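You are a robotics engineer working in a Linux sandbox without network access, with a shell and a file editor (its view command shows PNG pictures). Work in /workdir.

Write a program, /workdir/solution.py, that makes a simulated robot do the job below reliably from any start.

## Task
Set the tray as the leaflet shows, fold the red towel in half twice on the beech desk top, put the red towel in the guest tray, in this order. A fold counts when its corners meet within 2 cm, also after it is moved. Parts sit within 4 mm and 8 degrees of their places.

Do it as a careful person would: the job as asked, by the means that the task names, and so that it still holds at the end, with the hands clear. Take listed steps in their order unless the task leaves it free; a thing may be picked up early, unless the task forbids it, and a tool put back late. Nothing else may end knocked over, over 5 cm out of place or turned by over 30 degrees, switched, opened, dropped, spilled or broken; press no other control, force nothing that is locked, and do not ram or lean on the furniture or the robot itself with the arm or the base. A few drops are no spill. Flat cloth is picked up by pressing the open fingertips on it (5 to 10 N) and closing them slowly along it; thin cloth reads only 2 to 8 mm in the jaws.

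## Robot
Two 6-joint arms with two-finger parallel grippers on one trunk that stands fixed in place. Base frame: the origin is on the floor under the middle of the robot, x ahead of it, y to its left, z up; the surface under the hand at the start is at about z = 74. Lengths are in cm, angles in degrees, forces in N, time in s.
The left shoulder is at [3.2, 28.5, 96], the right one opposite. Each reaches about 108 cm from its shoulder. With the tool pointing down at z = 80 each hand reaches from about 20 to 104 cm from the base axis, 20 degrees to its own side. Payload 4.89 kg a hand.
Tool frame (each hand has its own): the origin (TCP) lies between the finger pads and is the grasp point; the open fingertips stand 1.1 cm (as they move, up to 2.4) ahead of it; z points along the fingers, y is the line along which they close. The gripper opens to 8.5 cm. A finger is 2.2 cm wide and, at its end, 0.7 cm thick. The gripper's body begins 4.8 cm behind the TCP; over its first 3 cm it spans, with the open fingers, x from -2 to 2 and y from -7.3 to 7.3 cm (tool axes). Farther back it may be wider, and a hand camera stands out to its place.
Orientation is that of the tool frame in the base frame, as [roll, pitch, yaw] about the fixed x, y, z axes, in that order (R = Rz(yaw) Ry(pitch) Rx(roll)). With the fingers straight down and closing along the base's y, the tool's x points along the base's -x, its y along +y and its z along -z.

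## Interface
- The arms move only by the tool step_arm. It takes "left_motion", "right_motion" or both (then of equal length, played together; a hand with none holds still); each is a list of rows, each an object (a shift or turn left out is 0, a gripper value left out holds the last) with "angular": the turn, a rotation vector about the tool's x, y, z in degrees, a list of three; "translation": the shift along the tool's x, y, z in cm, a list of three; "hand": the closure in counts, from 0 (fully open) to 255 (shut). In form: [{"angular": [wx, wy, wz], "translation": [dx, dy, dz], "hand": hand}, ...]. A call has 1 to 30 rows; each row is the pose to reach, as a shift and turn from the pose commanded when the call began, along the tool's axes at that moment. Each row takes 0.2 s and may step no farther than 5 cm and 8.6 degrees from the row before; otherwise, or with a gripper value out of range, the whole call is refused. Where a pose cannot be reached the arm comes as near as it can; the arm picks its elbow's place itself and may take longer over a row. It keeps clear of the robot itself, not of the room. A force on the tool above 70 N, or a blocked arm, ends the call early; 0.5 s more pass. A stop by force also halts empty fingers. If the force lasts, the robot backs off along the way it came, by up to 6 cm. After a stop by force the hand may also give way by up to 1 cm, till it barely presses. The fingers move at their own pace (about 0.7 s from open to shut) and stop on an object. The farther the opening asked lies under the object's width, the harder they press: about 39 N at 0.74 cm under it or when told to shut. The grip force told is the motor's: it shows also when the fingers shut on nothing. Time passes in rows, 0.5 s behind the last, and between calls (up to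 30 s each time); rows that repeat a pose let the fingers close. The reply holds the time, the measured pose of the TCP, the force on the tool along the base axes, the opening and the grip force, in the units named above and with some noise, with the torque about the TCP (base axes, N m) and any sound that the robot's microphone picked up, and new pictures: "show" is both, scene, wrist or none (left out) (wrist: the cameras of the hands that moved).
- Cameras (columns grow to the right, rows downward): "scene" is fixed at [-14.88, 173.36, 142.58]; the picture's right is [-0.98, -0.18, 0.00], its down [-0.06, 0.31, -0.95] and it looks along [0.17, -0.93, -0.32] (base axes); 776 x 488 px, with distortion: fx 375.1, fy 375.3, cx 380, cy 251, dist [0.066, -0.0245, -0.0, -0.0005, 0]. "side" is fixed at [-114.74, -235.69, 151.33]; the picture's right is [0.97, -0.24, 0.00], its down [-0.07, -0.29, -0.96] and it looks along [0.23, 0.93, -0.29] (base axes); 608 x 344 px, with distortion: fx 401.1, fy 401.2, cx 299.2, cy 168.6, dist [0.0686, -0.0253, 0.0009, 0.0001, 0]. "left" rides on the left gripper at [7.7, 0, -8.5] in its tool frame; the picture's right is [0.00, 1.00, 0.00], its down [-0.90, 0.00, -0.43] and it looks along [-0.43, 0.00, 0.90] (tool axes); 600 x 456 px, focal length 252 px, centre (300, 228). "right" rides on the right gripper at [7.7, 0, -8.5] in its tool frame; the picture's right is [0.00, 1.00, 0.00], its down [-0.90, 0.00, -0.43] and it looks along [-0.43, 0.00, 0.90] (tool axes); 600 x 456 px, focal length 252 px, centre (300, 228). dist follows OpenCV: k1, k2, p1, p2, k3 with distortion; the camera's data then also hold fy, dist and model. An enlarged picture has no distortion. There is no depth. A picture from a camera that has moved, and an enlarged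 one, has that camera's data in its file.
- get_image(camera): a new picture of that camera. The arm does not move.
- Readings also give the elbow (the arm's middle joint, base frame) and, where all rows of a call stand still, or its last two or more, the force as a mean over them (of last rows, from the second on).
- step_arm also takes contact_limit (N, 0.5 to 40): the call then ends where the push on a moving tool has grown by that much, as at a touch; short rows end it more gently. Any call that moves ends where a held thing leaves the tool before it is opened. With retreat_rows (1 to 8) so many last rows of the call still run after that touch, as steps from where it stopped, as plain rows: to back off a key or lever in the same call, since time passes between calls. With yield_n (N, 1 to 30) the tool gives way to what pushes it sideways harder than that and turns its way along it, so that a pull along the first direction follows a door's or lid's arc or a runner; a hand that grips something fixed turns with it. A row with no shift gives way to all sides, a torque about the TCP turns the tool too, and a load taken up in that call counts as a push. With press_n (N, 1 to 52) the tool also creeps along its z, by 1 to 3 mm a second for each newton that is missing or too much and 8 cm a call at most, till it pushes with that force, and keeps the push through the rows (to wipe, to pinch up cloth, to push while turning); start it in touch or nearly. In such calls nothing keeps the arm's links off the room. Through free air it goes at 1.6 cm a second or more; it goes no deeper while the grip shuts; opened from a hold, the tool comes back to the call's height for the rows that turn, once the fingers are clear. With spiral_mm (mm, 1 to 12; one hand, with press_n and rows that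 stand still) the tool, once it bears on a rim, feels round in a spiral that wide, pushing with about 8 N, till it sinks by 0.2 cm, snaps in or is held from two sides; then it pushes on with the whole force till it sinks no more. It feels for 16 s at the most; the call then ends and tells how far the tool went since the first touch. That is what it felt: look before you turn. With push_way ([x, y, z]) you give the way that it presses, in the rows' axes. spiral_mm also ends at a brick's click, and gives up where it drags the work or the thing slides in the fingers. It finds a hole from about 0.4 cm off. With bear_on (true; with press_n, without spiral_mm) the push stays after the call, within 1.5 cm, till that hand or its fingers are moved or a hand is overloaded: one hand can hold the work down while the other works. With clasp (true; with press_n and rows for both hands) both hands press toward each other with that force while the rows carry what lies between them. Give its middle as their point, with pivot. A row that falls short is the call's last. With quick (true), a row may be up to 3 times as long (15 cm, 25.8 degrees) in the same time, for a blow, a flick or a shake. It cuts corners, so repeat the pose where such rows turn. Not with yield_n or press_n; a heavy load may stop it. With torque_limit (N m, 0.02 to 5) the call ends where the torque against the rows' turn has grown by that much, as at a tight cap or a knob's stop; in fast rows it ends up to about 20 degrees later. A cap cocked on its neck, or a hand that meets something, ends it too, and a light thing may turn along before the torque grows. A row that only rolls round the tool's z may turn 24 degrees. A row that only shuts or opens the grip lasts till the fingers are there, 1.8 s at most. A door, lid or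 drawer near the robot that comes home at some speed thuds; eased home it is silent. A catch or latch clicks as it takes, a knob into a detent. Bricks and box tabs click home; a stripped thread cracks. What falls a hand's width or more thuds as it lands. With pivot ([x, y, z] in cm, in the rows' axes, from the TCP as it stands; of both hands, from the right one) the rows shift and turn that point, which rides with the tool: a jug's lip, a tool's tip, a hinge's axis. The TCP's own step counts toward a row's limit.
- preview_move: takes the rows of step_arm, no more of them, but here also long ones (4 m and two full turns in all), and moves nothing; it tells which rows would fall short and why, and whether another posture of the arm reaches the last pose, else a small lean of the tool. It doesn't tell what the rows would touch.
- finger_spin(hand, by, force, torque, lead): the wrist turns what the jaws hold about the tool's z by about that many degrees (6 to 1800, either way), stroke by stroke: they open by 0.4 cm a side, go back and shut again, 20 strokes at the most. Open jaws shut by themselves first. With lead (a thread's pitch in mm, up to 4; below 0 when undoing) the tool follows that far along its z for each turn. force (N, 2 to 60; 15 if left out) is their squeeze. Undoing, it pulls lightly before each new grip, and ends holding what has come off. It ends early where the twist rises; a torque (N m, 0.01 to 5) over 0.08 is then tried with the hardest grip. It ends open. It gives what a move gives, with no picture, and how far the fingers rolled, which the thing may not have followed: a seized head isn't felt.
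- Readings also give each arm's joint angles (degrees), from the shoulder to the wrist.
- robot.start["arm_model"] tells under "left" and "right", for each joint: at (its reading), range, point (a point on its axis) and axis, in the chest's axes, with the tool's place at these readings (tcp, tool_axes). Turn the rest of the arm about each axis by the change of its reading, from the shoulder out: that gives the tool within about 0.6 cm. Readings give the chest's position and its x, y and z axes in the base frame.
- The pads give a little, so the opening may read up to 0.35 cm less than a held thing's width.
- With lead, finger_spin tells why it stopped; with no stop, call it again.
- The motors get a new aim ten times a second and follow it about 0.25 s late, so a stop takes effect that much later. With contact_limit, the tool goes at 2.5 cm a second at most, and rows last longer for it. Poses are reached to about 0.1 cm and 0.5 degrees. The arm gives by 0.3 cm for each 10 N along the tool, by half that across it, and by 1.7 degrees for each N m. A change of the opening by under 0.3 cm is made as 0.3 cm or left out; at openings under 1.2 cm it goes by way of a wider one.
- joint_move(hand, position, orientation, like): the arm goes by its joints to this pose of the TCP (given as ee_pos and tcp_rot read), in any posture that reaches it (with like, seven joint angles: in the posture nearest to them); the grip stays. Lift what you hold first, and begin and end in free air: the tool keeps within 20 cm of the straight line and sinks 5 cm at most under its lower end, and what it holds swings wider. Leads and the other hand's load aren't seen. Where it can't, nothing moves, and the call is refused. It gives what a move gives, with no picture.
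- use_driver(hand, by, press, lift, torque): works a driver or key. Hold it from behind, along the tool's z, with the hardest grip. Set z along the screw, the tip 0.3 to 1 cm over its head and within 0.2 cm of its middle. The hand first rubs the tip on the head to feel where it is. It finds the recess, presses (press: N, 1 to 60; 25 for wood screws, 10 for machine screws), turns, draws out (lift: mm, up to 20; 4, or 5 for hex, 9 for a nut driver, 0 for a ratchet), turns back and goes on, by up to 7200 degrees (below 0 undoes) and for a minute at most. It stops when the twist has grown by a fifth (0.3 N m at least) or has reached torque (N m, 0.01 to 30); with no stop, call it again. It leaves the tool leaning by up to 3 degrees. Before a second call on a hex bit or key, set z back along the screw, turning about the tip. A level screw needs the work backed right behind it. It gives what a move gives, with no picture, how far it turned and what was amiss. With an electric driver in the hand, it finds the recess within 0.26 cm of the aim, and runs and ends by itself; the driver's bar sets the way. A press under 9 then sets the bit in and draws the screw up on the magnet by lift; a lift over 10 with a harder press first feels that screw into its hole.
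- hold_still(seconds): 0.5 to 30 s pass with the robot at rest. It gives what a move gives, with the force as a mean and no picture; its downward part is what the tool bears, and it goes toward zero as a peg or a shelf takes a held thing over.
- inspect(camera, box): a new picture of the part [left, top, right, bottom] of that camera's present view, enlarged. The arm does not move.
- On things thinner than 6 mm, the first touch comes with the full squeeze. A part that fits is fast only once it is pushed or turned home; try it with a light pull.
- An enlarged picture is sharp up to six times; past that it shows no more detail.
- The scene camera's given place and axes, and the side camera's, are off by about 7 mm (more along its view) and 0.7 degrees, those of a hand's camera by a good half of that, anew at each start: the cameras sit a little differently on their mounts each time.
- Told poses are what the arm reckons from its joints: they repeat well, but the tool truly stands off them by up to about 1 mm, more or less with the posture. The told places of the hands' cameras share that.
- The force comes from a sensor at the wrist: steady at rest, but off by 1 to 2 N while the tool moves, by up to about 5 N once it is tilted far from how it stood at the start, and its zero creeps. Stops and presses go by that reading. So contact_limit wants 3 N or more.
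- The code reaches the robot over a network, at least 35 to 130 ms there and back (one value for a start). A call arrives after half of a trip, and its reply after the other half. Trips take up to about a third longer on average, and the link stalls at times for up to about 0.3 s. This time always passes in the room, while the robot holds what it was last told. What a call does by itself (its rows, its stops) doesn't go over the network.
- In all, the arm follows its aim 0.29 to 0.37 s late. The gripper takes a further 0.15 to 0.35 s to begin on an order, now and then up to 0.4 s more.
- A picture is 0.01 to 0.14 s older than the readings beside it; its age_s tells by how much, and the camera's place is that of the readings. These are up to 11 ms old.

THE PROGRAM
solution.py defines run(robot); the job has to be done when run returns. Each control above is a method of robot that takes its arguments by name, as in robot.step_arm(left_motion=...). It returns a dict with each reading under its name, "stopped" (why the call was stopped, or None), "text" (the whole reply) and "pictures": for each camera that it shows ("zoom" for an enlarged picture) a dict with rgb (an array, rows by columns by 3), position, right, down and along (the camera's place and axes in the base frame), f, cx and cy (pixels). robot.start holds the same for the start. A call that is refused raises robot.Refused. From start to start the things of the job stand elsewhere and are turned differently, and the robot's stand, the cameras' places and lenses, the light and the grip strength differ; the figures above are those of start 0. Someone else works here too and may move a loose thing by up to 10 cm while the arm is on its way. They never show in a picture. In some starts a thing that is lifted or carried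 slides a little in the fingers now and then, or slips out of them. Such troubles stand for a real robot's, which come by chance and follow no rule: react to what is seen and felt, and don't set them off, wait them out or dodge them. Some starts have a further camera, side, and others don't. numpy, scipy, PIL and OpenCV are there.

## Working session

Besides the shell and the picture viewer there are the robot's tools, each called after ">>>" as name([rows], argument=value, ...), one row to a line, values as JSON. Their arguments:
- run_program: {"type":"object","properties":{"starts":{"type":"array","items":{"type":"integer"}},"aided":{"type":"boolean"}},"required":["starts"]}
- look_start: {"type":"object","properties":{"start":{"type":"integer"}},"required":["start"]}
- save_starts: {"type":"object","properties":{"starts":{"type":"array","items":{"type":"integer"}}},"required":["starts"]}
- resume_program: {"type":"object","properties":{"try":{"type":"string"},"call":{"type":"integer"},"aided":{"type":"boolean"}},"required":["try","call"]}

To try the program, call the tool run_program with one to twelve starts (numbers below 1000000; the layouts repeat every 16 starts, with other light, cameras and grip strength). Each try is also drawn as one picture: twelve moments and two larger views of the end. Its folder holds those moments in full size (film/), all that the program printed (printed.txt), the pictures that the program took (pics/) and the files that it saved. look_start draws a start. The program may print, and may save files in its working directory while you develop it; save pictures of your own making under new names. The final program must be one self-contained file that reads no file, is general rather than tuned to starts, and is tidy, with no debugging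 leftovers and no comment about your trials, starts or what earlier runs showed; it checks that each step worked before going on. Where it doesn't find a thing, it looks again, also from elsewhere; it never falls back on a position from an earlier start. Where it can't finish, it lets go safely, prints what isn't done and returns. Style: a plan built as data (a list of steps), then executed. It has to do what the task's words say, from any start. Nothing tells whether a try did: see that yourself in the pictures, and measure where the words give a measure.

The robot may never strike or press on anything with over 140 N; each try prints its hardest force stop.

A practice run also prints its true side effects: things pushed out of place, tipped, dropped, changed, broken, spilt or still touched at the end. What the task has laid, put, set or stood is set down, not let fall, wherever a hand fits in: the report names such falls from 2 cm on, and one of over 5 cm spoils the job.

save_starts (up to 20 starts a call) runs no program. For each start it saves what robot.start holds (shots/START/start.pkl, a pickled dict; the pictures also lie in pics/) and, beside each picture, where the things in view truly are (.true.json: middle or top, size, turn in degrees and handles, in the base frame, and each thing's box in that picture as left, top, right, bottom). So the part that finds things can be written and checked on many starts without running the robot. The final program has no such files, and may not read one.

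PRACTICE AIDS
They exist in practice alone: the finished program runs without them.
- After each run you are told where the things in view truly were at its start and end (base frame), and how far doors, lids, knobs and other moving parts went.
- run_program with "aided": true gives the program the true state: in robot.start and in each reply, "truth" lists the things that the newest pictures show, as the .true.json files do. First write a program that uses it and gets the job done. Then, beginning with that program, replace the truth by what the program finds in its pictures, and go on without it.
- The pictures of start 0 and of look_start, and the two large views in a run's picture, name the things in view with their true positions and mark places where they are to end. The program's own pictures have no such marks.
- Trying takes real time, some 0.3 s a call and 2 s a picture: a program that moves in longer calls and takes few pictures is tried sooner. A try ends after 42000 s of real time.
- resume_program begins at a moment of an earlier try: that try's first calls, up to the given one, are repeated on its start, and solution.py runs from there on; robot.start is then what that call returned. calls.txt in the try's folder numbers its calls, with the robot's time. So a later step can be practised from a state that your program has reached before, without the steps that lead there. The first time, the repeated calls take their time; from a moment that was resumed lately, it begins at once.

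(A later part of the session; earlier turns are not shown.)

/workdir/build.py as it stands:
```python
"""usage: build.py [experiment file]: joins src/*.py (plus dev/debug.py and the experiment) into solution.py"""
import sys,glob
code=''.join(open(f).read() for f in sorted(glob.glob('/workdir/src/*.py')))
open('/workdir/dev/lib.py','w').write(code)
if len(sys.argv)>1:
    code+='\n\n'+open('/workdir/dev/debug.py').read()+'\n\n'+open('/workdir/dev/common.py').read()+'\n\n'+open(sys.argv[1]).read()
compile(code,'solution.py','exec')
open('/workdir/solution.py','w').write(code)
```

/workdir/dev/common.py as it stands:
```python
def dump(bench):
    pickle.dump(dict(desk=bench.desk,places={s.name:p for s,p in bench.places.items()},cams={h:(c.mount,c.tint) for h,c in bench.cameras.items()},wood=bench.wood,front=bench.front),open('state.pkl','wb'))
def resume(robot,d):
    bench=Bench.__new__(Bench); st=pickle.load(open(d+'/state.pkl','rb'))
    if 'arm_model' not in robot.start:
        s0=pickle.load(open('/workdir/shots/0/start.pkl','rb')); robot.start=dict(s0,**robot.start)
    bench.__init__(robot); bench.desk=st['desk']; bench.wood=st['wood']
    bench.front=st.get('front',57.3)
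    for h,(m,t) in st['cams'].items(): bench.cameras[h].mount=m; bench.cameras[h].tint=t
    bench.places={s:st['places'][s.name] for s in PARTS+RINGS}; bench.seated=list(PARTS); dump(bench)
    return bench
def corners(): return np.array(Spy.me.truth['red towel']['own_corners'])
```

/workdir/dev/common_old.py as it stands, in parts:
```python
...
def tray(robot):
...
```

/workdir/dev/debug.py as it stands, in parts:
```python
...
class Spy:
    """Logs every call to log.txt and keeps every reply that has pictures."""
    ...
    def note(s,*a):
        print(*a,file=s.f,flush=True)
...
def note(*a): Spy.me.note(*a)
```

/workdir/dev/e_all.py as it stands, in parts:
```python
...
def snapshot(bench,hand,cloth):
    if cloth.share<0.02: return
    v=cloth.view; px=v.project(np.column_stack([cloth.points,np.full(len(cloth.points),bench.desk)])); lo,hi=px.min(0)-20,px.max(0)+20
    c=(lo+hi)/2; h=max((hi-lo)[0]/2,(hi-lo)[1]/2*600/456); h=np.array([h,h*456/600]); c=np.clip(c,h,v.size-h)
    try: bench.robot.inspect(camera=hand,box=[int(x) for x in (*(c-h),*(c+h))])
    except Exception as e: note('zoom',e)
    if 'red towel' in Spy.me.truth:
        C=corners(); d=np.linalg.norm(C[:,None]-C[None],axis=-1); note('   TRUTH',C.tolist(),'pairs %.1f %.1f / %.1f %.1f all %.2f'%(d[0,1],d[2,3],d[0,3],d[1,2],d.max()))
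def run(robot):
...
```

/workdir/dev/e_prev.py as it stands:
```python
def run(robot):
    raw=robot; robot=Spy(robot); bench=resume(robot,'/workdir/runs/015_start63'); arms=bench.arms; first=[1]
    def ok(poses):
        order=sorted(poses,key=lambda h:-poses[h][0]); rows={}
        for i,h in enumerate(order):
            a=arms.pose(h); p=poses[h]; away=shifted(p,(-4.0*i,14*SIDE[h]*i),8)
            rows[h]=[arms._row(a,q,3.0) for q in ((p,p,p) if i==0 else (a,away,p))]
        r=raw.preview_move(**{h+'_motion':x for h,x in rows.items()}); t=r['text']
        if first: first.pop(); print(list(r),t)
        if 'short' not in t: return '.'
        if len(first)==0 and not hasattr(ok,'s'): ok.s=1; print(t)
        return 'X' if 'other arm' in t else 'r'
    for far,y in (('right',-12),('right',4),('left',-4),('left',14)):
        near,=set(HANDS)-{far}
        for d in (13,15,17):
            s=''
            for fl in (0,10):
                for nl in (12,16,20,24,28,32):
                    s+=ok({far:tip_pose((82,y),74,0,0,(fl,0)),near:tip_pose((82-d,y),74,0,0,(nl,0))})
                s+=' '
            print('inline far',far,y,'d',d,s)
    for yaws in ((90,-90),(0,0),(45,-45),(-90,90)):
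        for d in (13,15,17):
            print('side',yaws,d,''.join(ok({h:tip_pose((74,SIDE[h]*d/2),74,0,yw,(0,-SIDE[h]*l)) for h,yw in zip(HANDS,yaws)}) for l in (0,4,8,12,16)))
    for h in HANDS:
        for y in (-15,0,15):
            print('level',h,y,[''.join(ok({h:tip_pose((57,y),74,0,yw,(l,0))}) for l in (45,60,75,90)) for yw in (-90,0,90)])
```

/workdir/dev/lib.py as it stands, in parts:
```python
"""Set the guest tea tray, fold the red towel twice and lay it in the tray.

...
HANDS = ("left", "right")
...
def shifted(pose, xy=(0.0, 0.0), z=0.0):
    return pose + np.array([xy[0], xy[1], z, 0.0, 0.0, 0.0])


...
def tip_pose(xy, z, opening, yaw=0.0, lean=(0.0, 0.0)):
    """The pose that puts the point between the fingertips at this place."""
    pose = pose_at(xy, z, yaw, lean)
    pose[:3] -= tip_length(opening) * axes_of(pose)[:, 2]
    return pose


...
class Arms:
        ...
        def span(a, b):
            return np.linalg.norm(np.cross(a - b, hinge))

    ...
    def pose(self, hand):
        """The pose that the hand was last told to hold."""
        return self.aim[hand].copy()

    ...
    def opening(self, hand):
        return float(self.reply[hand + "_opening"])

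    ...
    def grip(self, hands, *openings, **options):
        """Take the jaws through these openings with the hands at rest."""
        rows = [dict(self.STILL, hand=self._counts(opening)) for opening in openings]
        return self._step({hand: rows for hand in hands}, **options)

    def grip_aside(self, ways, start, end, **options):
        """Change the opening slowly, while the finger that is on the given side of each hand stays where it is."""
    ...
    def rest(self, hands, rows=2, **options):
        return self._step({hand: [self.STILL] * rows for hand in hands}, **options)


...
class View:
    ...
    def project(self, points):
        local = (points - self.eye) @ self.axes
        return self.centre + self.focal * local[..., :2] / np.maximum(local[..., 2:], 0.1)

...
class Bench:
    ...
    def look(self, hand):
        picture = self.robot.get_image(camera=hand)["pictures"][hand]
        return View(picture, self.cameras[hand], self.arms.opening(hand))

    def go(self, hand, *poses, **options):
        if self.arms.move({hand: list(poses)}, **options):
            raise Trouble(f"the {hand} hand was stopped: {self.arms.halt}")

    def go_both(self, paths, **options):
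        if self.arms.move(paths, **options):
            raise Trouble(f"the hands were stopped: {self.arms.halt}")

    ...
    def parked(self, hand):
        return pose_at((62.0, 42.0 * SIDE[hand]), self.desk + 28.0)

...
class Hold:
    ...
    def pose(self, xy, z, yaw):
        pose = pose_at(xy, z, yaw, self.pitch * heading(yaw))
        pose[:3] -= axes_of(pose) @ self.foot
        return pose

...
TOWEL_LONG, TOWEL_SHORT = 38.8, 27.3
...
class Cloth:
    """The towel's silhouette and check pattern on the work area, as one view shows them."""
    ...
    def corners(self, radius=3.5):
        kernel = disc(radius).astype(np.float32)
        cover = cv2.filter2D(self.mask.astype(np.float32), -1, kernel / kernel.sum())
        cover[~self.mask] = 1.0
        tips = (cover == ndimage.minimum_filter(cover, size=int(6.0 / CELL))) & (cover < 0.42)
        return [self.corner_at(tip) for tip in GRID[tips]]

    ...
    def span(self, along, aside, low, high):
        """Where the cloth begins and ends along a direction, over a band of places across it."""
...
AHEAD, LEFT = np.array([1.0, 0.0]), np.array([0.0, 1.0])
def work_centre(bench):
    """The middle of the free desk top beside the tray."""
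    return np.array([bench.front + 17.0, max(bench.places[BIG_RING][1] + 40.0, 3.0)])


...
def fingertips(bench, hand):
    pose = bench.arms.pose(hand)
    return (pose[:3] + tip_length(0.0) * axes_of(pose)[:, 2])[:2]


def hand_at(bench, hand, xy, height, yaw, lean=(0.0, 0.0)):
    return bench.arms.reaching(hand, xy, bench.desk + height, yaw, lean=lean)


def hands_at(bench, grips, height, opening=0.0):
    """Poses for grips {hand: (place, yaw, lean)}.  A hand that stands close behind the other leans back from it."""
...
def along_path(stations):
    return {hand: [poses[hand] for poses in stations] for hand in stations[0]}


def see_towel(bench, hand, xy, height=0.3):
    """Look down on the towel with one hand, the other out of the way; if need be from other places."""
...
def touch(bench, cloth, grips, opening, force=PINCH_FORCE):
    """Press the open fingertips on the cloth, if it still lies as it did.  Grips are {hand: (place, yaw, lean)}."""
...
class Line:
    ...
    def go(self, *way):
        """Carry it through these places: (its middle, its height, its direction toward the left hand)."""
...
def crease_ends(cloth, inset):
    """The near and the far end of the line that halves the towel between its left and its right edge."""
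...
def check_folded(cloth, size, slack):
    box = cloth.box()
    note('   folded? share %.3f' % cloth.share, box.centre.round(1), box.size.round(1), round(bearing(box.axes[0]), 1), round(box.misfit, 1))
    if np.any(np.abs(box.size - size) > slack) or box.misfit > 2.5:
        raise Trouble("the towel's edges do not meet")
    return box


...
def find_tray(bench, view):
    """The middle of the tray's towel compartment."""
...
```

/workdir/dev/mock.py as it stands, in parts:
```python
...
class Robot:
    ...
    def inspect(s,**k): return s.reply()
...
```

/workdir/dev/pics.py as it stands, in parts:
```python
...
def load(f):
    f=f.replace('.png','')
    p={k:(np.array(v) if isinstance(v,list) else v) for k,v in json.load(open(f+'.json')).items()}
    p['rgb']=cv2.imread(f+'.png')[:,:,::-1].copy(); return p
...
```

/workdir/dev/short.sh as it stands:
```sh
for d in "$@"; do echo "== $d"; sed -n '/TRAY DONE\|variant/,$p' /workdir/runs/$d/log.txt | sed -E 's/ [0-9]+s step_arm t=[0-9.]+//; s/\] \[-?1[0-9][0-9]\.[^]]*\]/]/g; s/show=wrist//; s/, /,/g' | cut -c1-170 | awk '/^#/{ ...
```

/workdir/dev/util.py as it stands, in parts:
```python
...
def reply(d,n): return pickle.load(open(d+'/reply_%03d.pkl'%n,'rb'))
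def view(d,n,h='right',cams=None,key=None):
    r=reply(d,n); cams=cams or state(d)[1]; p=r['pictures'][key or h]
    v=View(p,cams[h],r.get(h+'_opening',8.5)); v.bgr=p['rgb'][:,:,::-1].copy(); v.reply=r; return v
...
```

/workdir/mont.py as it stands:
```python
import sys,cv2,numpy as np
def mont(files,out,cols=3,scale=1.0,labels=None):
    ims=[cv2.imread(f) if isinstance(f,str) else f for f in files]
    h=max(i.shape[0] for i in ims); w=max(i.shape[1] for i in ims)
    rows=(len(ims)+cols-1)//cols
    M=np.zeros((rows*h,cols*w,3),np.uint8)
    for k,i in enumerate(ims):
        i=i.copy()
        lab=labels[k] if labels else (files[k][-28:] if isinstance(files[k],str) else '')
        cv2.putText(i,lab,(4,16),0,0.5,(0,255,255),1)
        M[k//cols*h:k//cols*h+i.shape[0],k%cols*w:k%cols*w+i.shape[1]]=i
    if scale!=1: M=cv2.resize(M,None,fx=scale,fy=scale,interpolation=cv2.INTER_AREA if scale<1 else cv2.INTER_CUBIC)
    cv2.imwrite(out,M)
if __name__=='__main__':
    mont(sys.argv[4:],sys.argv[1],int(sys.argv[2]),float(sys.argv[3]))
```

View /workdir/view/a.png

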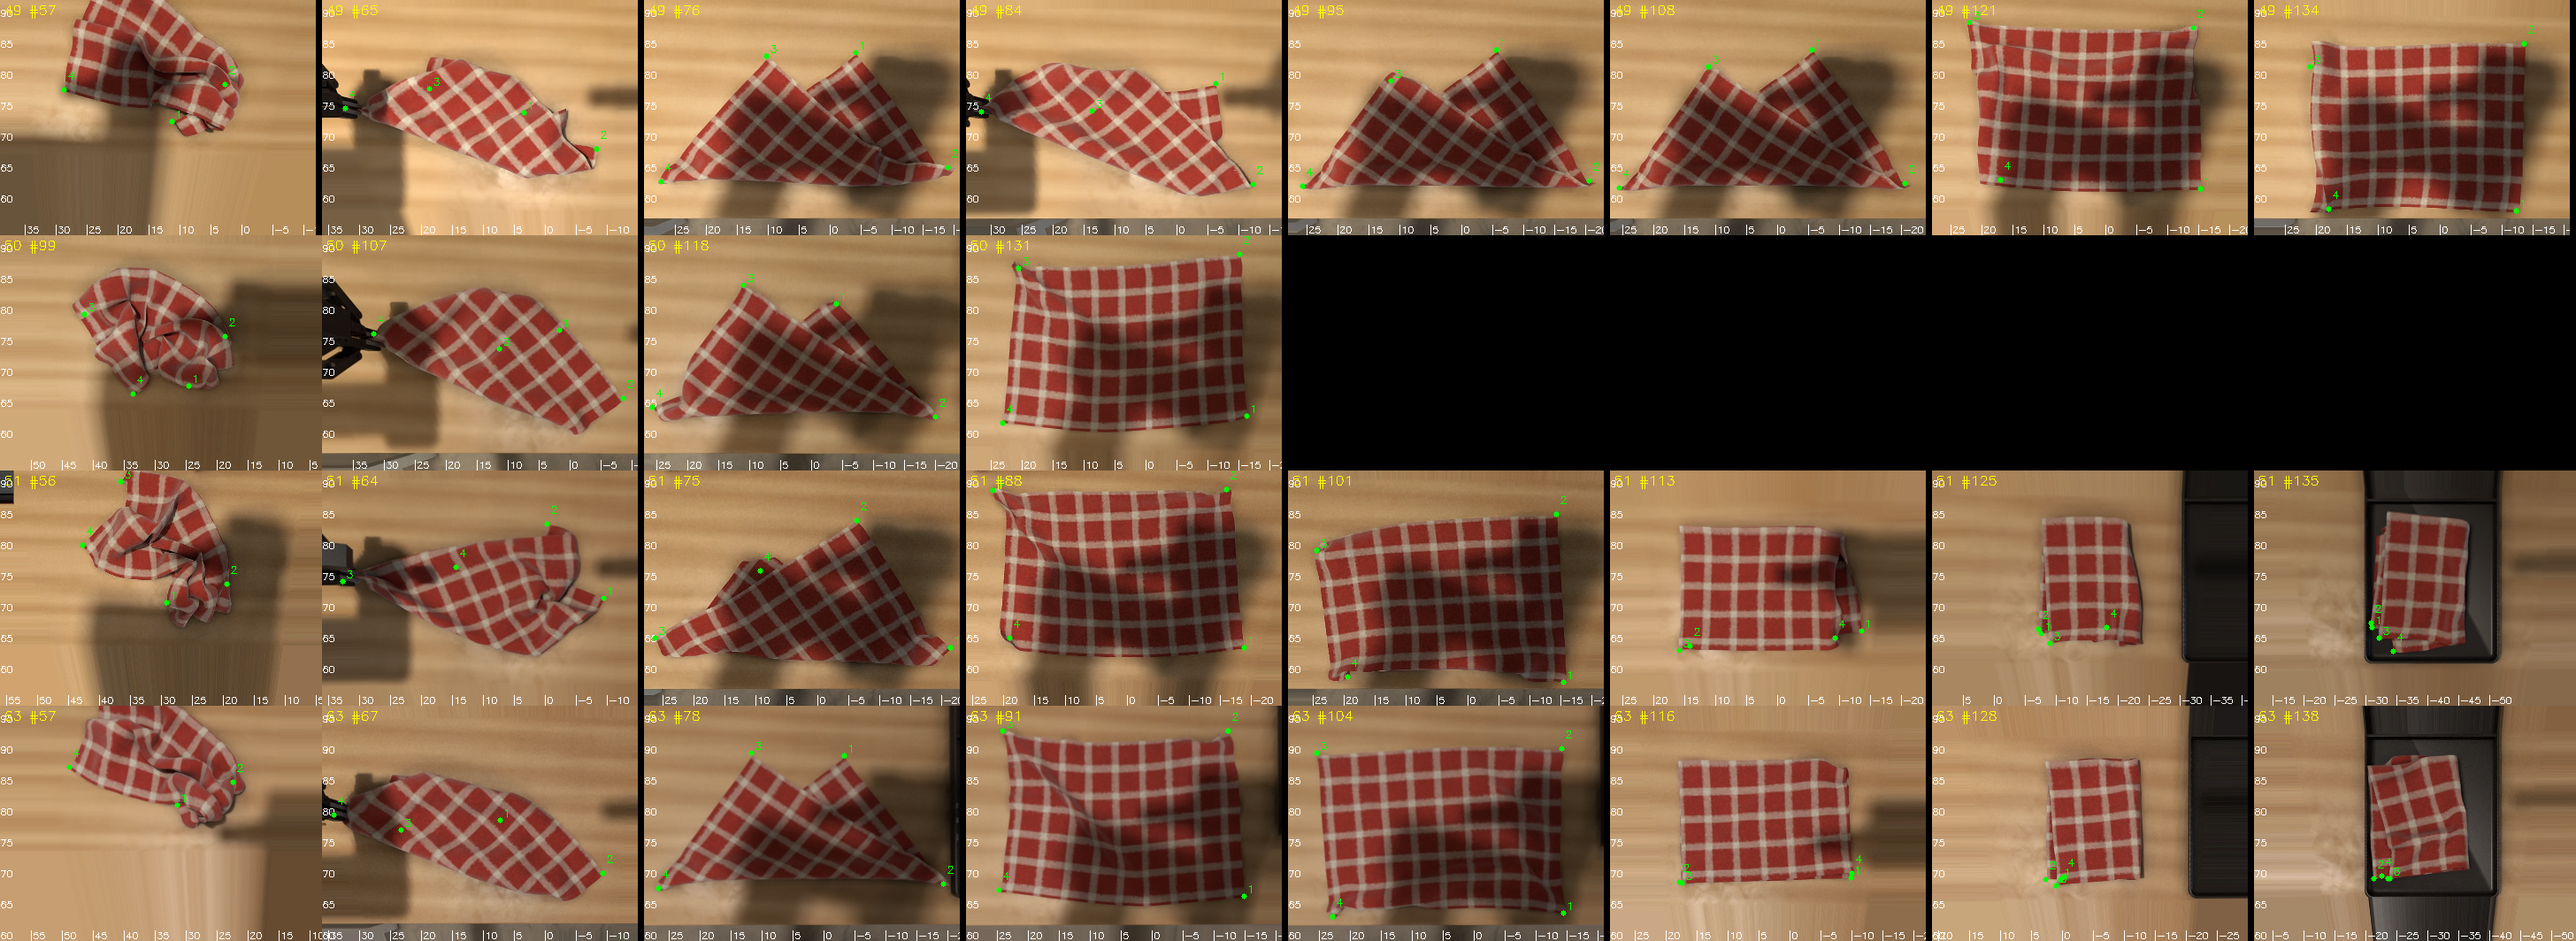

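```bash
cd /workdir
python - <<'E'
import pickle,numpy as np
s=pickle.load(open('/workdir/shots/0/start.pkl','rb'))
for h in('left','right'): print(h,s['arm_model'][h]['range'],s['arm_model'][h]['at'])
E
cat > dev/e_x.py <<'E'
NEAR_LEAN=18.0; DEPTH,WIDE,BITE,LIFT=2.6,7.0,5.0,5.0
def snapshot(bench,hand,cloth):
    if cloth.share<0.02: return
    v=cloth.view; px=v.project(np.column_stack([cloth.points,np.full(len(cloth.points),bench.desk)])); lo,hi=px.min(0)-20,px.max(0)+20
    c=(lo+hi)/2; h=max((hi-lo)[0]/2,(hi-lo)[1]/2*600/456); h=np.array([h,h*456/600]); c=np.clip(c,h,v.size-h)
    try: bench.robot.inspect(camera=hand,box=[int(x) for x in (*(c-h),*(c+h))])
    except Exception as e: note('zoom',e)
    if 'red towel' in Spy.me.truth:
        C=corners(); d=np.linalg.norm(C[:,None]-C[None],axis=-1); note('   TRUTH',C.tolist(),'all %.2f'%d.max())
def level(bench,x,y,height,yaw,lean=75.0):
    return tip_pose((bench.front+x,y),bench.desk+height,0.0,yaw,(lean,0.0))
def push(bench,cloth,hands,ys,overhang):
    box=cloth.box(); near,far=cloth.span(AHEAD,LEFT,box.centre[1]-4,box.centre[1]+4)
    shift=near-(bench.front-overhang); note('push',near,far,shift)
    grips={h:(np.array([far+2.6,y]),0.0,np.zeros(2)) for h,y in zip(hands,ys)}
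    bench.go_both(along_path([hands_at(bench,grips,z,6.0) for z in (12.0,0.6)]),opening=6.0)
    bench.arms.rest(hands,4,press_n=2.5)
    bench.go_both({h:[shifted(bench.arms.pose(h),-(shift+1.5)*AHEAD)] for h in hands},step=1.0,press_n=2.5,show='wrist')
    bench.go_both({h:[shifted(bench.arms.pose(h),1.5*AHEAD,0.5),shifted(bench.arms.pose(h),1.5*AHEAD,9)] for h in hands})
def clamp(bench,hand,y,yaw):
    bench.go(hand,level(bench,-8,y,18,yaw,50),level(bench,-7,y,0.2,yaw),opening=6.5,show='wrist')
    bench.go(hand,level(bench,-0.5,y,0.2,yaw),step=2.0,show='wrist')
    bench.arms.grip([hand],3.0,0.0,show='wrist'); note('clamped',bench.arms.opening(hand))
def h6(bench,cloth,shift):
    arms=bench.arms; near,far=crease_ends(cloth,1.6); note('ends',near,far); y=near[1]; end=work_centre(bench)[1]-11
    bench.go('right',bench.parked('right'))
    clamp(bench,'left',y,-90.0)
    touch(bench,cloth,{'right':(far,0.0,np.zeros(2))},5.0)
    arms.grip(['right'],*np.linspace(5,1.3,5)[1:],0.0,press_n=7.0,show='wrist')
    def at(y,h,roll,dy=0.0,up=1.0,shift=shift):
        return {'left':level(bench,shift-0.5,y,h+up,-90-roll),'right':hand_at(bench,'right',(far[0]+shift,y+dy),h,0.0)}
    bench.go_both(along_path([at(y,4,0,far[1]-y,0.0,0.0),at(y,13.2,0,0,1.0,0.5*shift),at(end+24,13.2,0)]),step=2.5,show='both')
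    bench.go_both(along_path([at(end+13,9.2,25,0.4)]),step=2.5,show='wrist')
    bench.go_both(along_path([at(end,0.7,75,1.4,0.9)]),step=2.5,show='wrist')
    arms.grip(HANDS,1.6,show='wrist')
    arms.grip(['right'],4.0)
    l=arms.pose('left'); r=arms.pose('right')
    bench.go_both({'left':[shifted(l,(-4,0),0.6),shifted(l,(-8,0),10)],'right':[shifted(r,z=4),shifted(r,z=12)]},step=2.0,show='wrist')
    bench.go('left',level(bench,-8,end+8,18,-90,50))
    cloth=see_towel(bench,'right',(bench.front+10,end+6),0.8); check_folded(cloth,(TOWEL_LONG/2,TOWEL_SHORT/2),3.0)
    return cloth
def stow(bench,cloth,side):
    arms=bench.arms; tray=find_tray(bench,cloth.view); f=bench.front
    near,far=cloth.span(AHEAD,LEFT,*np.percentile(cloth.points[:,1],(30,70))); lo,hi=cloth.span(LEFT,AHEAD,near+1.5,near+5)
    off=1.3*side; y=(lo+hi)/2+off; bite=f-0.5-near; note('stow',near,far,lo,hi,bite)
    clamp(bench,'right',y,90.0)
    hang=TOWEL_LONG/2-bite; ty=tray[1]+off; e=tray[0]-f-TOWEL_LONG/4+bite
    P=lambda x,y,h,lean:level(bench,x,y,h,90.0,lean)
    bench.go('right',P(1,y,5,65),P(6,y,13,45),P(11,y,hang+3,30),step=2.5,show='both')
    bench.go('right',P(e+hang-2,ty,hang+3.5,30),step=2.5,show='both')
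    bench.go('right',P(e+hang-3,ty,hang+0.5,30),P(e+8,ty,hang-3.5,35),P(e+2.8,ty,7.5,40),P(e,ty,2.1,42),step=2.0,show='both')
    arms.grip(['right'],1.7,show='wrist')
    bench.go('right',P(e-2.8,ty,5.0,42),P(e-4,ty,14,42),step=2.0,show='wrist')
    cloth=see_towel(bench,'right',tray,1.3); check_folded(cloth,(TOWEL_LONG/2,TOWEL_SHORT/2),3.0)
    note('in tray',np.abs(cloth.points-find_tray(bench,cloth.view)).max(axis=0))
def run(robot):
    robot=Spy(robot); bench=resume(robot,'/workdir/runs/015_start63')
    k=int(os.getcwd().split('/')[-1][:3])-25; note('variant',k)
    cloth=Cloth(bench,bench.look('right'),0.4); y=cloth.box().centre[1]
    try:
        push(bench,cloth,HANDS,(y+8.5,y-8.5),3.0)
        cloth=see_towel(bench,'right',(bench.front+10,y),0.4)
        cloth=h6(bench,cloth,0.0)
        stow(bench,cloth,1.0)
    except Trouble as t: note('FAILED',t)
E
python build.py dev/e_x.py
```

```text
left [[-170.0, 170.0], [-95.0, 112.0], [0.0, 0.0], [2.0, 164.0], [-66.0, 273.0], [-170.0, 170.0], [-175.0, 175.0]] [11.8, 3.54, 0.0, 100.15, 103.69, 90.03, 11.87]
right [[-170.0, 170.0], [-95.0, 112.0], [0.0, 0.0], [2.0, 164.0], [-66.0, 273.0], [-170.0, 170.0], [-175.0, 175.0]] [-8.28, 3.91, 0.0, 97.55, 101.44, 90.05, -8.36]
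```

>>> resume_program(try="015_start63", call=115, aided=true)

```text
start 63: the program ran to its end; ended at 394 s after 33 calls; force stops 0; side effects: none; picture: runs/025_start63/film.png
truly, at the start (base frame, cm): clay cup middle [91.0, -3.0, 77.6], turned -171.0 degrees; tea strainer middle [77.9, -11.0, 76.4], turned -62.0 degrees; clay lid middle [81.6, 0.2, 75.5], turned 166.0 degrees; sugar pot middle [86.2, -14.9, 76.8], turned 110.0 degrees; red towel middle [87.2, 31.9, 75.6], its own corners [[81.0, 31.4, 74.8], [84.6, 22.3, 74.1], [100.3, 44.0, 74.1], [87.1, 48.8, 74.1]], 37% lying open; beech desk top top [92.8, 4.0, 74.0], turned -90.0 degrees; guest tray top [79.0, -30.5, 74.5], turned -90.0 degrees; guest tray middle [84.6, -30.5, 75.0], turned -90.0 degrees
truly, at the end (base frame, cm): clay cup middle [97.1, -35.1, 78.1], turned -171.0 degrees; tea strainer middle [97.2, -35.1, 80.1], turned -61.0 degrees; clay lid middle [97.3, -35.2, 83.4], turned 165.0 degrees; sugar pot middle [97.0, -25.5, 77.3], turned 96.0 degrees; red towel middle [75.7, 3.3, 75.4], its own corners [[77.3, 0.9, 74.1], [73.2, 14.2, 74.1], [72.6, 14.3, 74.2], [77.6, 0.7, 74.2]], 23% lying open; beech desk top top [92.8, 4.0, 74.0], turned -90.0 degrees; guest tray top [79.0, -30.5, 74.5], turned -90.0 degrees; guest tray middle [84.6, -30.5, 75.0], turned -90.0 degrees
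```

```bash
cd /workdir && cut -c1-260 runs/025_start63/log.txt | sed -E 's/ [0-9]+s step_arm//; s/, /,/g'
```

```text
variant 0
#1 1s get_image camera=right TEXT taken
      towel [[69.2,-9.9,74.1],[68.5,17.8,74.1],[68.3,17.4,74.6],[70.0,-10.1,74.8]] 0.5 76.2
push 69.0 88.0 9.75
#2 t=313.0 | l14 [90.54,12.6,76.51] [179.7,0.1,-179.9] F[0.0,-0.3,0.6] o6.03 | r14 [90.31,-4.44,76.53] [-179.9,5.8,-179.9] F[0.0,0.3,0.3] o6.03 
#3 t=314.5 | l4 [90.53,12.57,76.16] [179.7,0.1,-179.9] F[0.0,0.1,0.7] o6.03 | r4 [90.45,-4.42,76.15] [-179.9,5.8,-179.9] F[0.1,0.2,-0.1] o6.03 press_n=2.5
#4 t=317.8 | l13 [79.28,12.64,75.88] [179.9,0.2,-179.8] F[2.0,0.6,3.0] o6.03 | r13 [79.21,-4.34,75.96] [180.0,6.0,-180.0] F[2.7,0.2,4.0] o6.09 press_n=2.5 show=wrist
      towel [[61.5,-9.3,74.1],[62.2,18.4,74.1],[61.8,18.0,74.7],[62.3,-9.6,74.7]] 0.43 76.9
#5 t=319.2 | l4 [80.83,12.67,84.8] [179.7,0.1,-179.9] F[-0.3,0.1,0.4] o6.03 | r4 [80.67,-4.38,84.76] [-179.9,5.8,-179.9] F[0.5,-0.2,0.0] o6.03 
#6 t=322.3 | l11 [62.19,42.06,102.07] [-179.8,-0.2,180.0] F[0.0,-0.3,0.7] o8.52 | r11 [71.87,3.81,111.93] [-179.8,0.1,-180.0] F[0.4,-0.4,-0.3] o8.52 show=wrist
      towel [[61.4,-9.3,74.1],[62.2,18.4,74.1],[61.8,18.0,74.7],[62.3,-9.6,74.7]] 0.5 76.4
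#7 69s inspect camera=right box=[193,62,410,227]
   TRUTH [[61.4,-9.3,74.1],[62.2,18.4,74.1],[61.8,18.0,74.7],[62.3,-9.6,74.7]] all 28.01
ends [62.34912307  4.36867531] [79.39968099  4.13072275]
#8 t=325.6 | r12 [61.88,-42.05,101.94] [179.8,-0.1,180.0] F[-0.1,0.2,0.0] o8.52 
#9 t=330.0 | l19 [52.76,4.5,74.94] [105.1,0.0,89.6] F[1.1,-0.1,-0.1] o6.51 show=wrist
#10 t=331.7 | l5 [59.35,4.4,74.84] [105.2,0.0,89.8] F[0.6,-0.2,-0.7] o6.51 show=wrist
#11 t=333.8 | l2 [59.34,4.4,74.85] [105.2,0.0,89.8] F[0.8,-0.1,-0.7] o0.00 show=wrist
clamped 0.0
#12 t=337.5 | r15 [79.44,4.2,76.98] [179.9,-0.1,180.0] F[0.0,0.1,-0.1] o5.04 show=wrist
   pinch at right [79.4  4.1] changed 0.01
#13 t=339.0 | r4 [79.44,4.17,76.22] [179.9,0.0,180.0] F[-1.4,-1.2,8.5] o5.07 press_n=7.0
#14 t=346.5 | r5 [79.47,4.12,76.59] [179.9,0.0,179.9] F[0.9,-0.4,6.8] o0.60 press_n=7.0 show=wrist
      towel [[62.5,-9.4,74.1],[63.4,18.3,74.1],[63.0,17.9,74.5],[63.4,-9.7,74.6]] 0.47 76.3
#15 t=349.8 | l13 [59.39,17.95,88.86] [105.2,0.0,89.7] F[1.0,0.0,-0.3] o0.00 | r13 [78.94,17.58,89.68] [171.1,10.6,179.0] F[0.2,-0.3,-0.6] o0.57 show=both
      towel [[78.0,4.6,74.1],[68.5,13.7,74.1],[68.4,13.2,74.5],[78.6,5.3,74.4]] 0.16 89.0
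#16 t=351.7 | l6 [59.32,6.88,84.79] [106.4,-23.8,83.3] F[1.3,0.4,-0.5] o0.00 | r6 [79.36,7.27,85.55] [-179.9,0.2,179.9] F[0.0,0.5,-0.1] o0.57 show=wrist
      towel [[78.2,3.4,74.1],[68.7,14.6,74.1],[68.5,14.3,74.6],[78.7,4.0,74.4]] 0.16 84.7
#17 t=354.0 | l8 [59.38,-6.11,76.18] [136.5,-69.0,45.5] F[1.4,0.4,-0.4] o0.00 | r8 [79.43,-4.68,77.14] [-179.9,0.2,179.9] F[-0.4,0.2,1.2] o0.60 show=wrist
      towel [[77.4,0.8,74.1],[73.7,13.8,74.1],[73.1,13.9,74.2],[77.7,0.6,74.3]] 0.22 78.7
#18 t=355.3 | l1 [59.38,-6.1,76.19] [136.4,-68.9,45.6] F[1.1,0.5,-0.5] o1.59 | r1 [79.42,-4.64,77.05] [-179.8,-0.3,179.9] F[0.2,0.1,0.1] o1.59 show=wrist
      towel [[77.3,0.8,74.1],[73.5,14.0,74.1],[72.9,14.0,74.2],[77.6,0.7,74.2]] 0.23 78.4
#19 t=356.6 | r1 [79.43,-4.64,77.06] [-179.8,-0.2,179.9] F[0.1,0.2,0.1] o3.99 
#20 t=359.0 | l9 [51.38,-6.08,86.22] [136.4,-68.9,45.6] F[1.0,0.2,-0.7] o1.59 | r9 [79.38,-4.65,89.13] [-179.8,-0.2,179.9] F[0.0,-0.2,-0.2] o3.99 show=wrist
      towel [[77.3,0.9,74.1],[73.2,14.2,74.1],[72.6,14.3,74.2],[77.6,0.7,74.2]] 0.23 78.0
#21 t=362.1 | l12 [52.39,1.92,93.56] [130.0,0.0,90.1] F[0.6,0.0,-0.3] o1.59 
#22 t=365.8 | l15 [62.02,42.04,101.9] [-180.0,0.2,179.9] F[-0.4,0.5,0.6] o8.49 | r15 [72.25,-0.2,112.0] [-179.9,0.0,-179.6] F[0.4,-0.1,-0.6] o8.52 show=wrist
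#23 374s inspect camera=right box=[224,97,419,245]
   TRUTH [[77.3,0.9,74.1],[73.2,14.2,74.1],[72.6,14.3,74.2],[77.6,0.7,74.2]] all 14.49
   folded? share 0.224 [75.9  3.6] [16.8 14. ] -31.6 1.2
   tray [ 79.25 -30.5 ] guess [ 78.9 -30.4] score 0.82
stow 66.25 85.125 -0.5 9.0 -4.5
#24 t=370.7 | r19 [52.84,5.55,74.78] [-104.9,0.2,-89.9] F[0.7,0.7,-1.0] o6.51 show=wrist
#25 t=372.4 | r5 [59.33,5.54,74.74] [-105.0,0.1,-89.9] F[0.4,0.3,-1.8] o6.51 show=wrist
#26 t=374.1 | r2 [59.33,5.54,74.75] [-105.0,0.1,-89.9] F[0.1,0.6,-1.5] o0.00 show=wrist
clamped 0.0
#27 t=377.6 | r14 [71.98,5.53,103.0] [-149.7,0.0,-89.8] F[0.1,0.6,-0.8] o0.00 show=both
#28 t=381.4 | r16 [85.7,-29.24,103.48] [-150.1,0.0,-90.3] F[0.4,1.3,-0.6] o0.00 show=both
#29 t=386.1 | r20 [63.36,-29.23,77.85] [-138.2,0.2,-89.9] F[1.1,0.6,-0.8] o0.00 show=both
#30 t=387.4 | r1 [63.36,-29.23,77.86] [-138.2,0.2,-89.9] F[1.2,0.6,-1.1] o1.68 show=wrist
#31 t=389.7 | r8 [59.38,-29.15,89.75] [-138.2,0.2,-89.9] F[1.1,0.7,-1.2] o1.68 show=wrist
#32 t=393.4 | l15 [62.02,42.03,101.99] [-180.0,0.2,179.8] F[0.2,0.0,0.4] o8.49 | r15 [79.19,-30.46,111.94] [180.0,0.3,179.7] F[0.2,0.0,-0.5] o8.49 show=wrist
#33 467s inspect camera=right box=[385,46,600,209]
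   TRUTH [[77.3,0.9,74.1],[73.2,14.2,74.1],[72.6,14.3,74.2],[77.6,0.7,74.2]] all 14.49
   folded? share 0.227 [76.  3.] [16.5 13.9] -30.6 2.5
   tray [ 79.25 -30.75] guess [ 79.2 -30.5] score 0.88
in tray [13.5  43.25]
```

```bash
cd /workdir && cat dev/pics.py; cat > dev/p.py <<'E'
"""p.py RUN cols scale n:key ...: raw pictures of replies"""
from util import *
d='/workdir/runs/'+sys.argv[1]; ims=[]; names=[]
for a in sys.argv[4:]:
    n,k=a.split(':'); k={'l':'left','r':'right','z':'zoom','s':'scene','d':'side'}[k]
    ims.append(reply(d,int(n))['pictures'][k]['rgb'][:,:,::-1].copy()); names.append(a)
mont(ims,'/workdir/view/a.png',int(sys.argv[2]),float(sys.argv[3]),names)
E
cd dev && python p.py 025_start63 3 0.9 4:r 7:z 9:l 10:l 11:l 14:l
```

```text
import json,cv2,numpy as np
def load(f):
    f=f.replace('.png','')
    p={k:(np.array(v) if isinstance(v,list) else v) for k,v in json.load(open(f+'.json')).items()}
    p['rgb']=cv2.imread(f+'.png')[:,:,::-1].copy(); return p
def project(pic,P):
    d=np.asarray(P,float)-pic['position']; z=d@pic['along']
    return np.stack([pic['cx']-.5+pic['f']*(d@pic['right'])/z,pic['cy']-.5+pic['f']*(d@pic['down'])/z],-1)
def back(pic,uv,z):
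    uv=np.asarray(uv,float)
    d=pic['along']+((uv[...,:1]+.5-pic['cx'])*pic['right']+(uv[...,1:]+.5-pic['cy'])*pic['down'])/pic['f']
    return pic['position']+d*((z-pic['position'][2])/d[...,2:])Traceback (most recent call last):
  File "/workdir/dev/p.py", line 6, in <module>
    ims.append(reply(d,int(n))['pictures'][k]['rgb'][:,:,::-1].copy()); names.append(a)
               ~~~~~~~~~~~~~~~~~~~~~~~~~~~^^^
KeyError: 'left'
```

View /workdir/view/a.png

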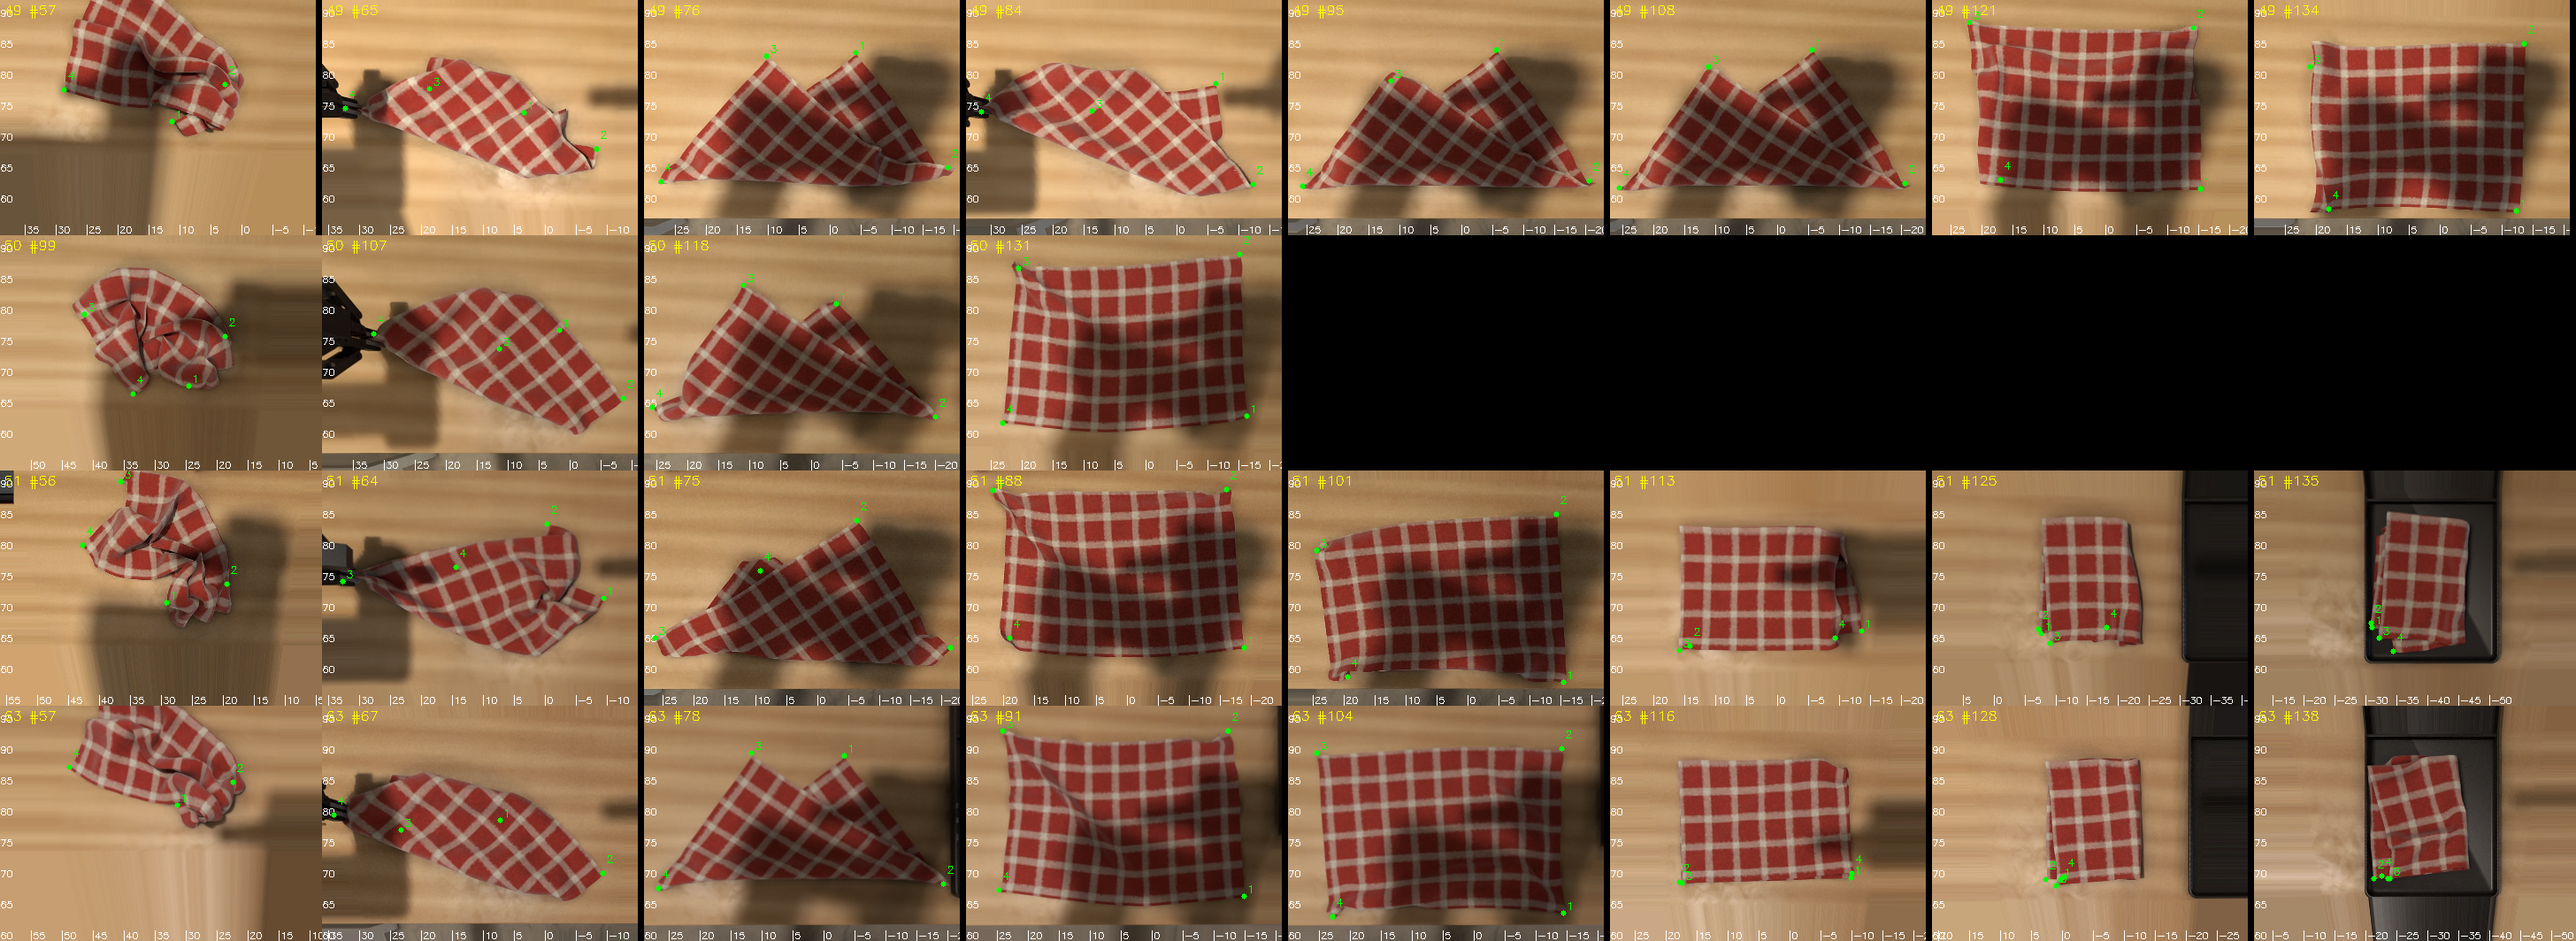

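```bash
cd /workdir/dev && rm ../view/a.png; python p.py 025_start63 3 0.8 4:r 7:z 9:l 10:l 11:l 12:r
```

```text
(no output)
```

View /workdir/view/a.png

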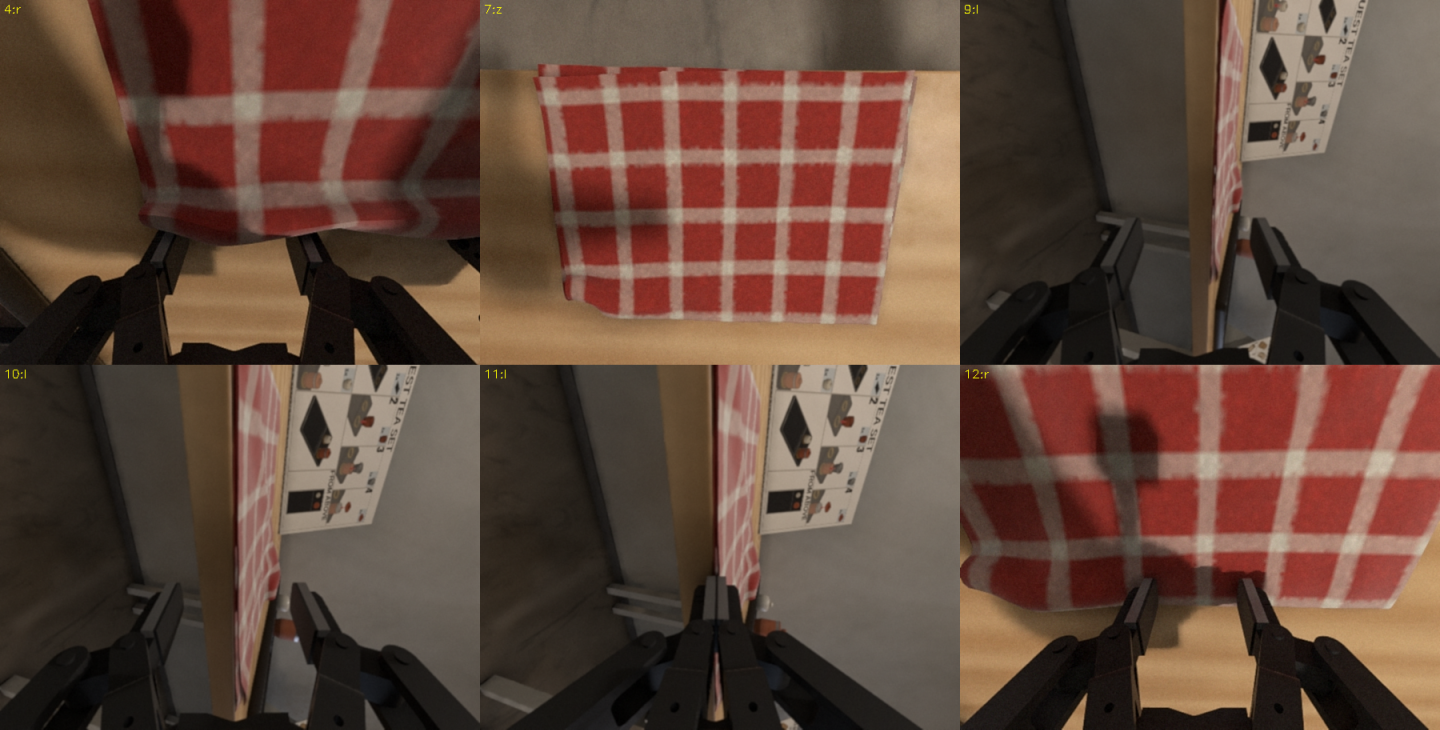

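```bash
cd /workdir && python - <<'E'
s=open('dev/e_x.py').read()
s=s.replace("-(shift+1.5)*AHEAD)","-(shift+3.9)*AHEAD)").replace("shifted(bench.arms.pose(h),1.5*AHEAD,0.5),shifted(bench.arms.pose(h),1.5*AHEAD,9)","shifted(bench.arms.pose(h),3.0*AHEAD,0.6),shifted(bench.arms.pose(h),3.0*AHEAD,9)")
s=s[:s.index('def run(robot)')]+'''def h7(bench,cloth):
    arms=bench.arms; f=bench.front
    near,far=cloth.span(AHEAD,LEFT,*np.percentile(cloth.points[:,1],(30,70)))
    r0,l0=cloth.span(LEFT,AHEAD,f+0.3,f+3.5); r1,l1=cloth.span(LEFT,AHEAD,far-6.0,far-2.5)
    nl=cloth.span(AHEAD,LEFT,l0-4,l0-1); nr=cloth.span(AHEAD,LEFT,r0+1,r0+4); note('h7',r0,l0,r1,l1,nl,nr)
    bench.go('left',bench.parked('left'))
    clamp(bench,'right',l0-1.7,-90.0)
    fx=nl[1]-2.2; p=np.array([fx,l1-1.3])
    touch(bench,cloth,{'left':(p,0.0,2.0*-LEFT*-1)},4.0)
    arms.grip_aside({'left':-LEFT},4.0,1.3,press_n=7.0); arms.grip(['left'],1.3,0.0,press_n=7.0,show='wrist')
    q=fingertips(bench,'left'); dx=nr[0]-nl[0]
    def at(t):
        c=(1-np.cos(np.pi*t))/2; s=np.sin(np.pi*t)
        return {'right':level(bench,-0.5+dx*t,l0-1.7+(r0+1.7-l0+1.7)*c,0.2+1.0*t+10.0*s,-90-180*t),
                'left':hand_at(bench,'left',(q[0]+dx*t,q[1]+(r1+1.0-q[1])*c),0.3+1.0*t+8.5*s,0.0)}
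    bench.go_both(along_path([at(t) for t in (0.125,0.25,0.375,0.5)]),step=2.5,show='both')
    bench.go_both(along_path([at(t) for t in (0.625,0.75,0.875,1.0)]),step=2.5,show='wrist')
    arms.grip(HANDS,1.6,show='wrist')
    l=arms.pose('left'); r=arms.pose('right')
    bench.go_both({'right':[shifted(r,(-4,0),0.8),shifted(r,(-8,0),10)],'left':[shifted(l,(0,-1.5),2.5),shifted(l,(0,-2),12)]},step=2.0,show='wrist')
    bench.go('right',level(bench,-8,r0,22,-200,60),level(bench,-3,r0,26,-90,30))
    cloth=see_towel(bench,'right',(f+10,r0+6),0.8); check_folded(cloth,(TOWEL_LONG/2,TOWEL_SHORT/2),3.0)
    return cloth
def run(robot):
    robot=Spy(robot); bench=resume(robot,'/workdir/runs/015_start63')
    k=int(os.getcwd().split('/')[-1][:3])-26; note('variant',k)
    cloth=Cloth(bench,bench.look('right'),0.4); y=cloth.box().centre[1]
    try:
        push(bench,cloth,HANDS,(y+8.5,y-8.5),3.0)
        cloth=see_towel(bench,'right',(bench.front+10,y),0.4)
        cloth=h6(bench,cloth,0.0) if k==0 else h7(bench,cloth)
        if cloth.points[:,0].min()<bench.front-1.5: stow(bench,cloth,1.0 if k==0 else -1.0)
    except Trouble as t: note('FAILED',t)
'''
open('dev/e_x.py','w').write(s)
E
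python build.py dev/e_x.py; cat > dev/log.sh <<'E'
for d in "$@"; do echo "== $d"; sed -n '/TRAY DONE\|variant/,$p' /workdir/runs/$d/log.txt | grep -v inspect | sed -E 's/ [0-9]+s step_arm t=[0-9.]+//; s/, /,/g; s/\] \[[^]]*\] F/] F/g; s/show=(wrist|both)/P/; s/press_n=/p/' | cut -c1-200; done
E
```

```text
(no output)
```

>>> resume_program(try="015_start63", call=115, aided=true)

```text
start 63: the program ran to its end; ended at 392 s after 33 calls; force stops 0; side effects: none; picture: runs/026_start63/film.png
truly, at the start (base frame, cm): clay cup middle [91.0, -3.0, 77.6], turned -171.0 degrees; tea strainer middle [77.9, -11.0, 76.4], turned -62.0 degrees; clay lid middle [81.6, 0.2, 75.5], turned 166.0 degrees; sugar pot middle [86.2, -14.9, 76.8], turned 110.0 degrees; red towel middle [87.2, 31.9, 75.6], its own corners [[81.0, 31.4, 74.8], [84.6, 22.3, 74.1], [100.3, 44.0, 74.1], [87.1, 48.8, 74.1]], 37% lying open; beech desk top top [92.8, 4.0, 74.0], turned -90.0 degrees; guest tray top [79.0, -30.5, 74.5], turned -90.0 degrees; guest tray middle [84.6, -30.5, 75.0], turned -90.0 degrees
truly, at the end (base frame, cm): clay cup middle [97.1, -35.1, 78.1], turned -171.0 degrees; tea strainer middle [97.2, -35.1, 80.1], turned -61.0 degrees; clay lid middle [97.3, -35.2, 83.4], turned 165.0 degrees; sugar pot middle [97.0, -25.5, 77.3], turned 96.0 degrees; red towel middle [70.7, -29.1, 76.1], its own corners [[63.3, -22.4, 74.1], [62.5, -21.9, 74.3], [60.7, -23.1, 76.0], [66.6, -29.1, 74.6]], 23% lying open; beech desk top top [92.8, 4.0, 74.0], turned -90.0 degrees; guest tray top [79.0, -30.5, 74.5], turned -90.0 degrees; guest tray middle [84.6, -30.5, 75.0], turned -90.0 degrees
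```

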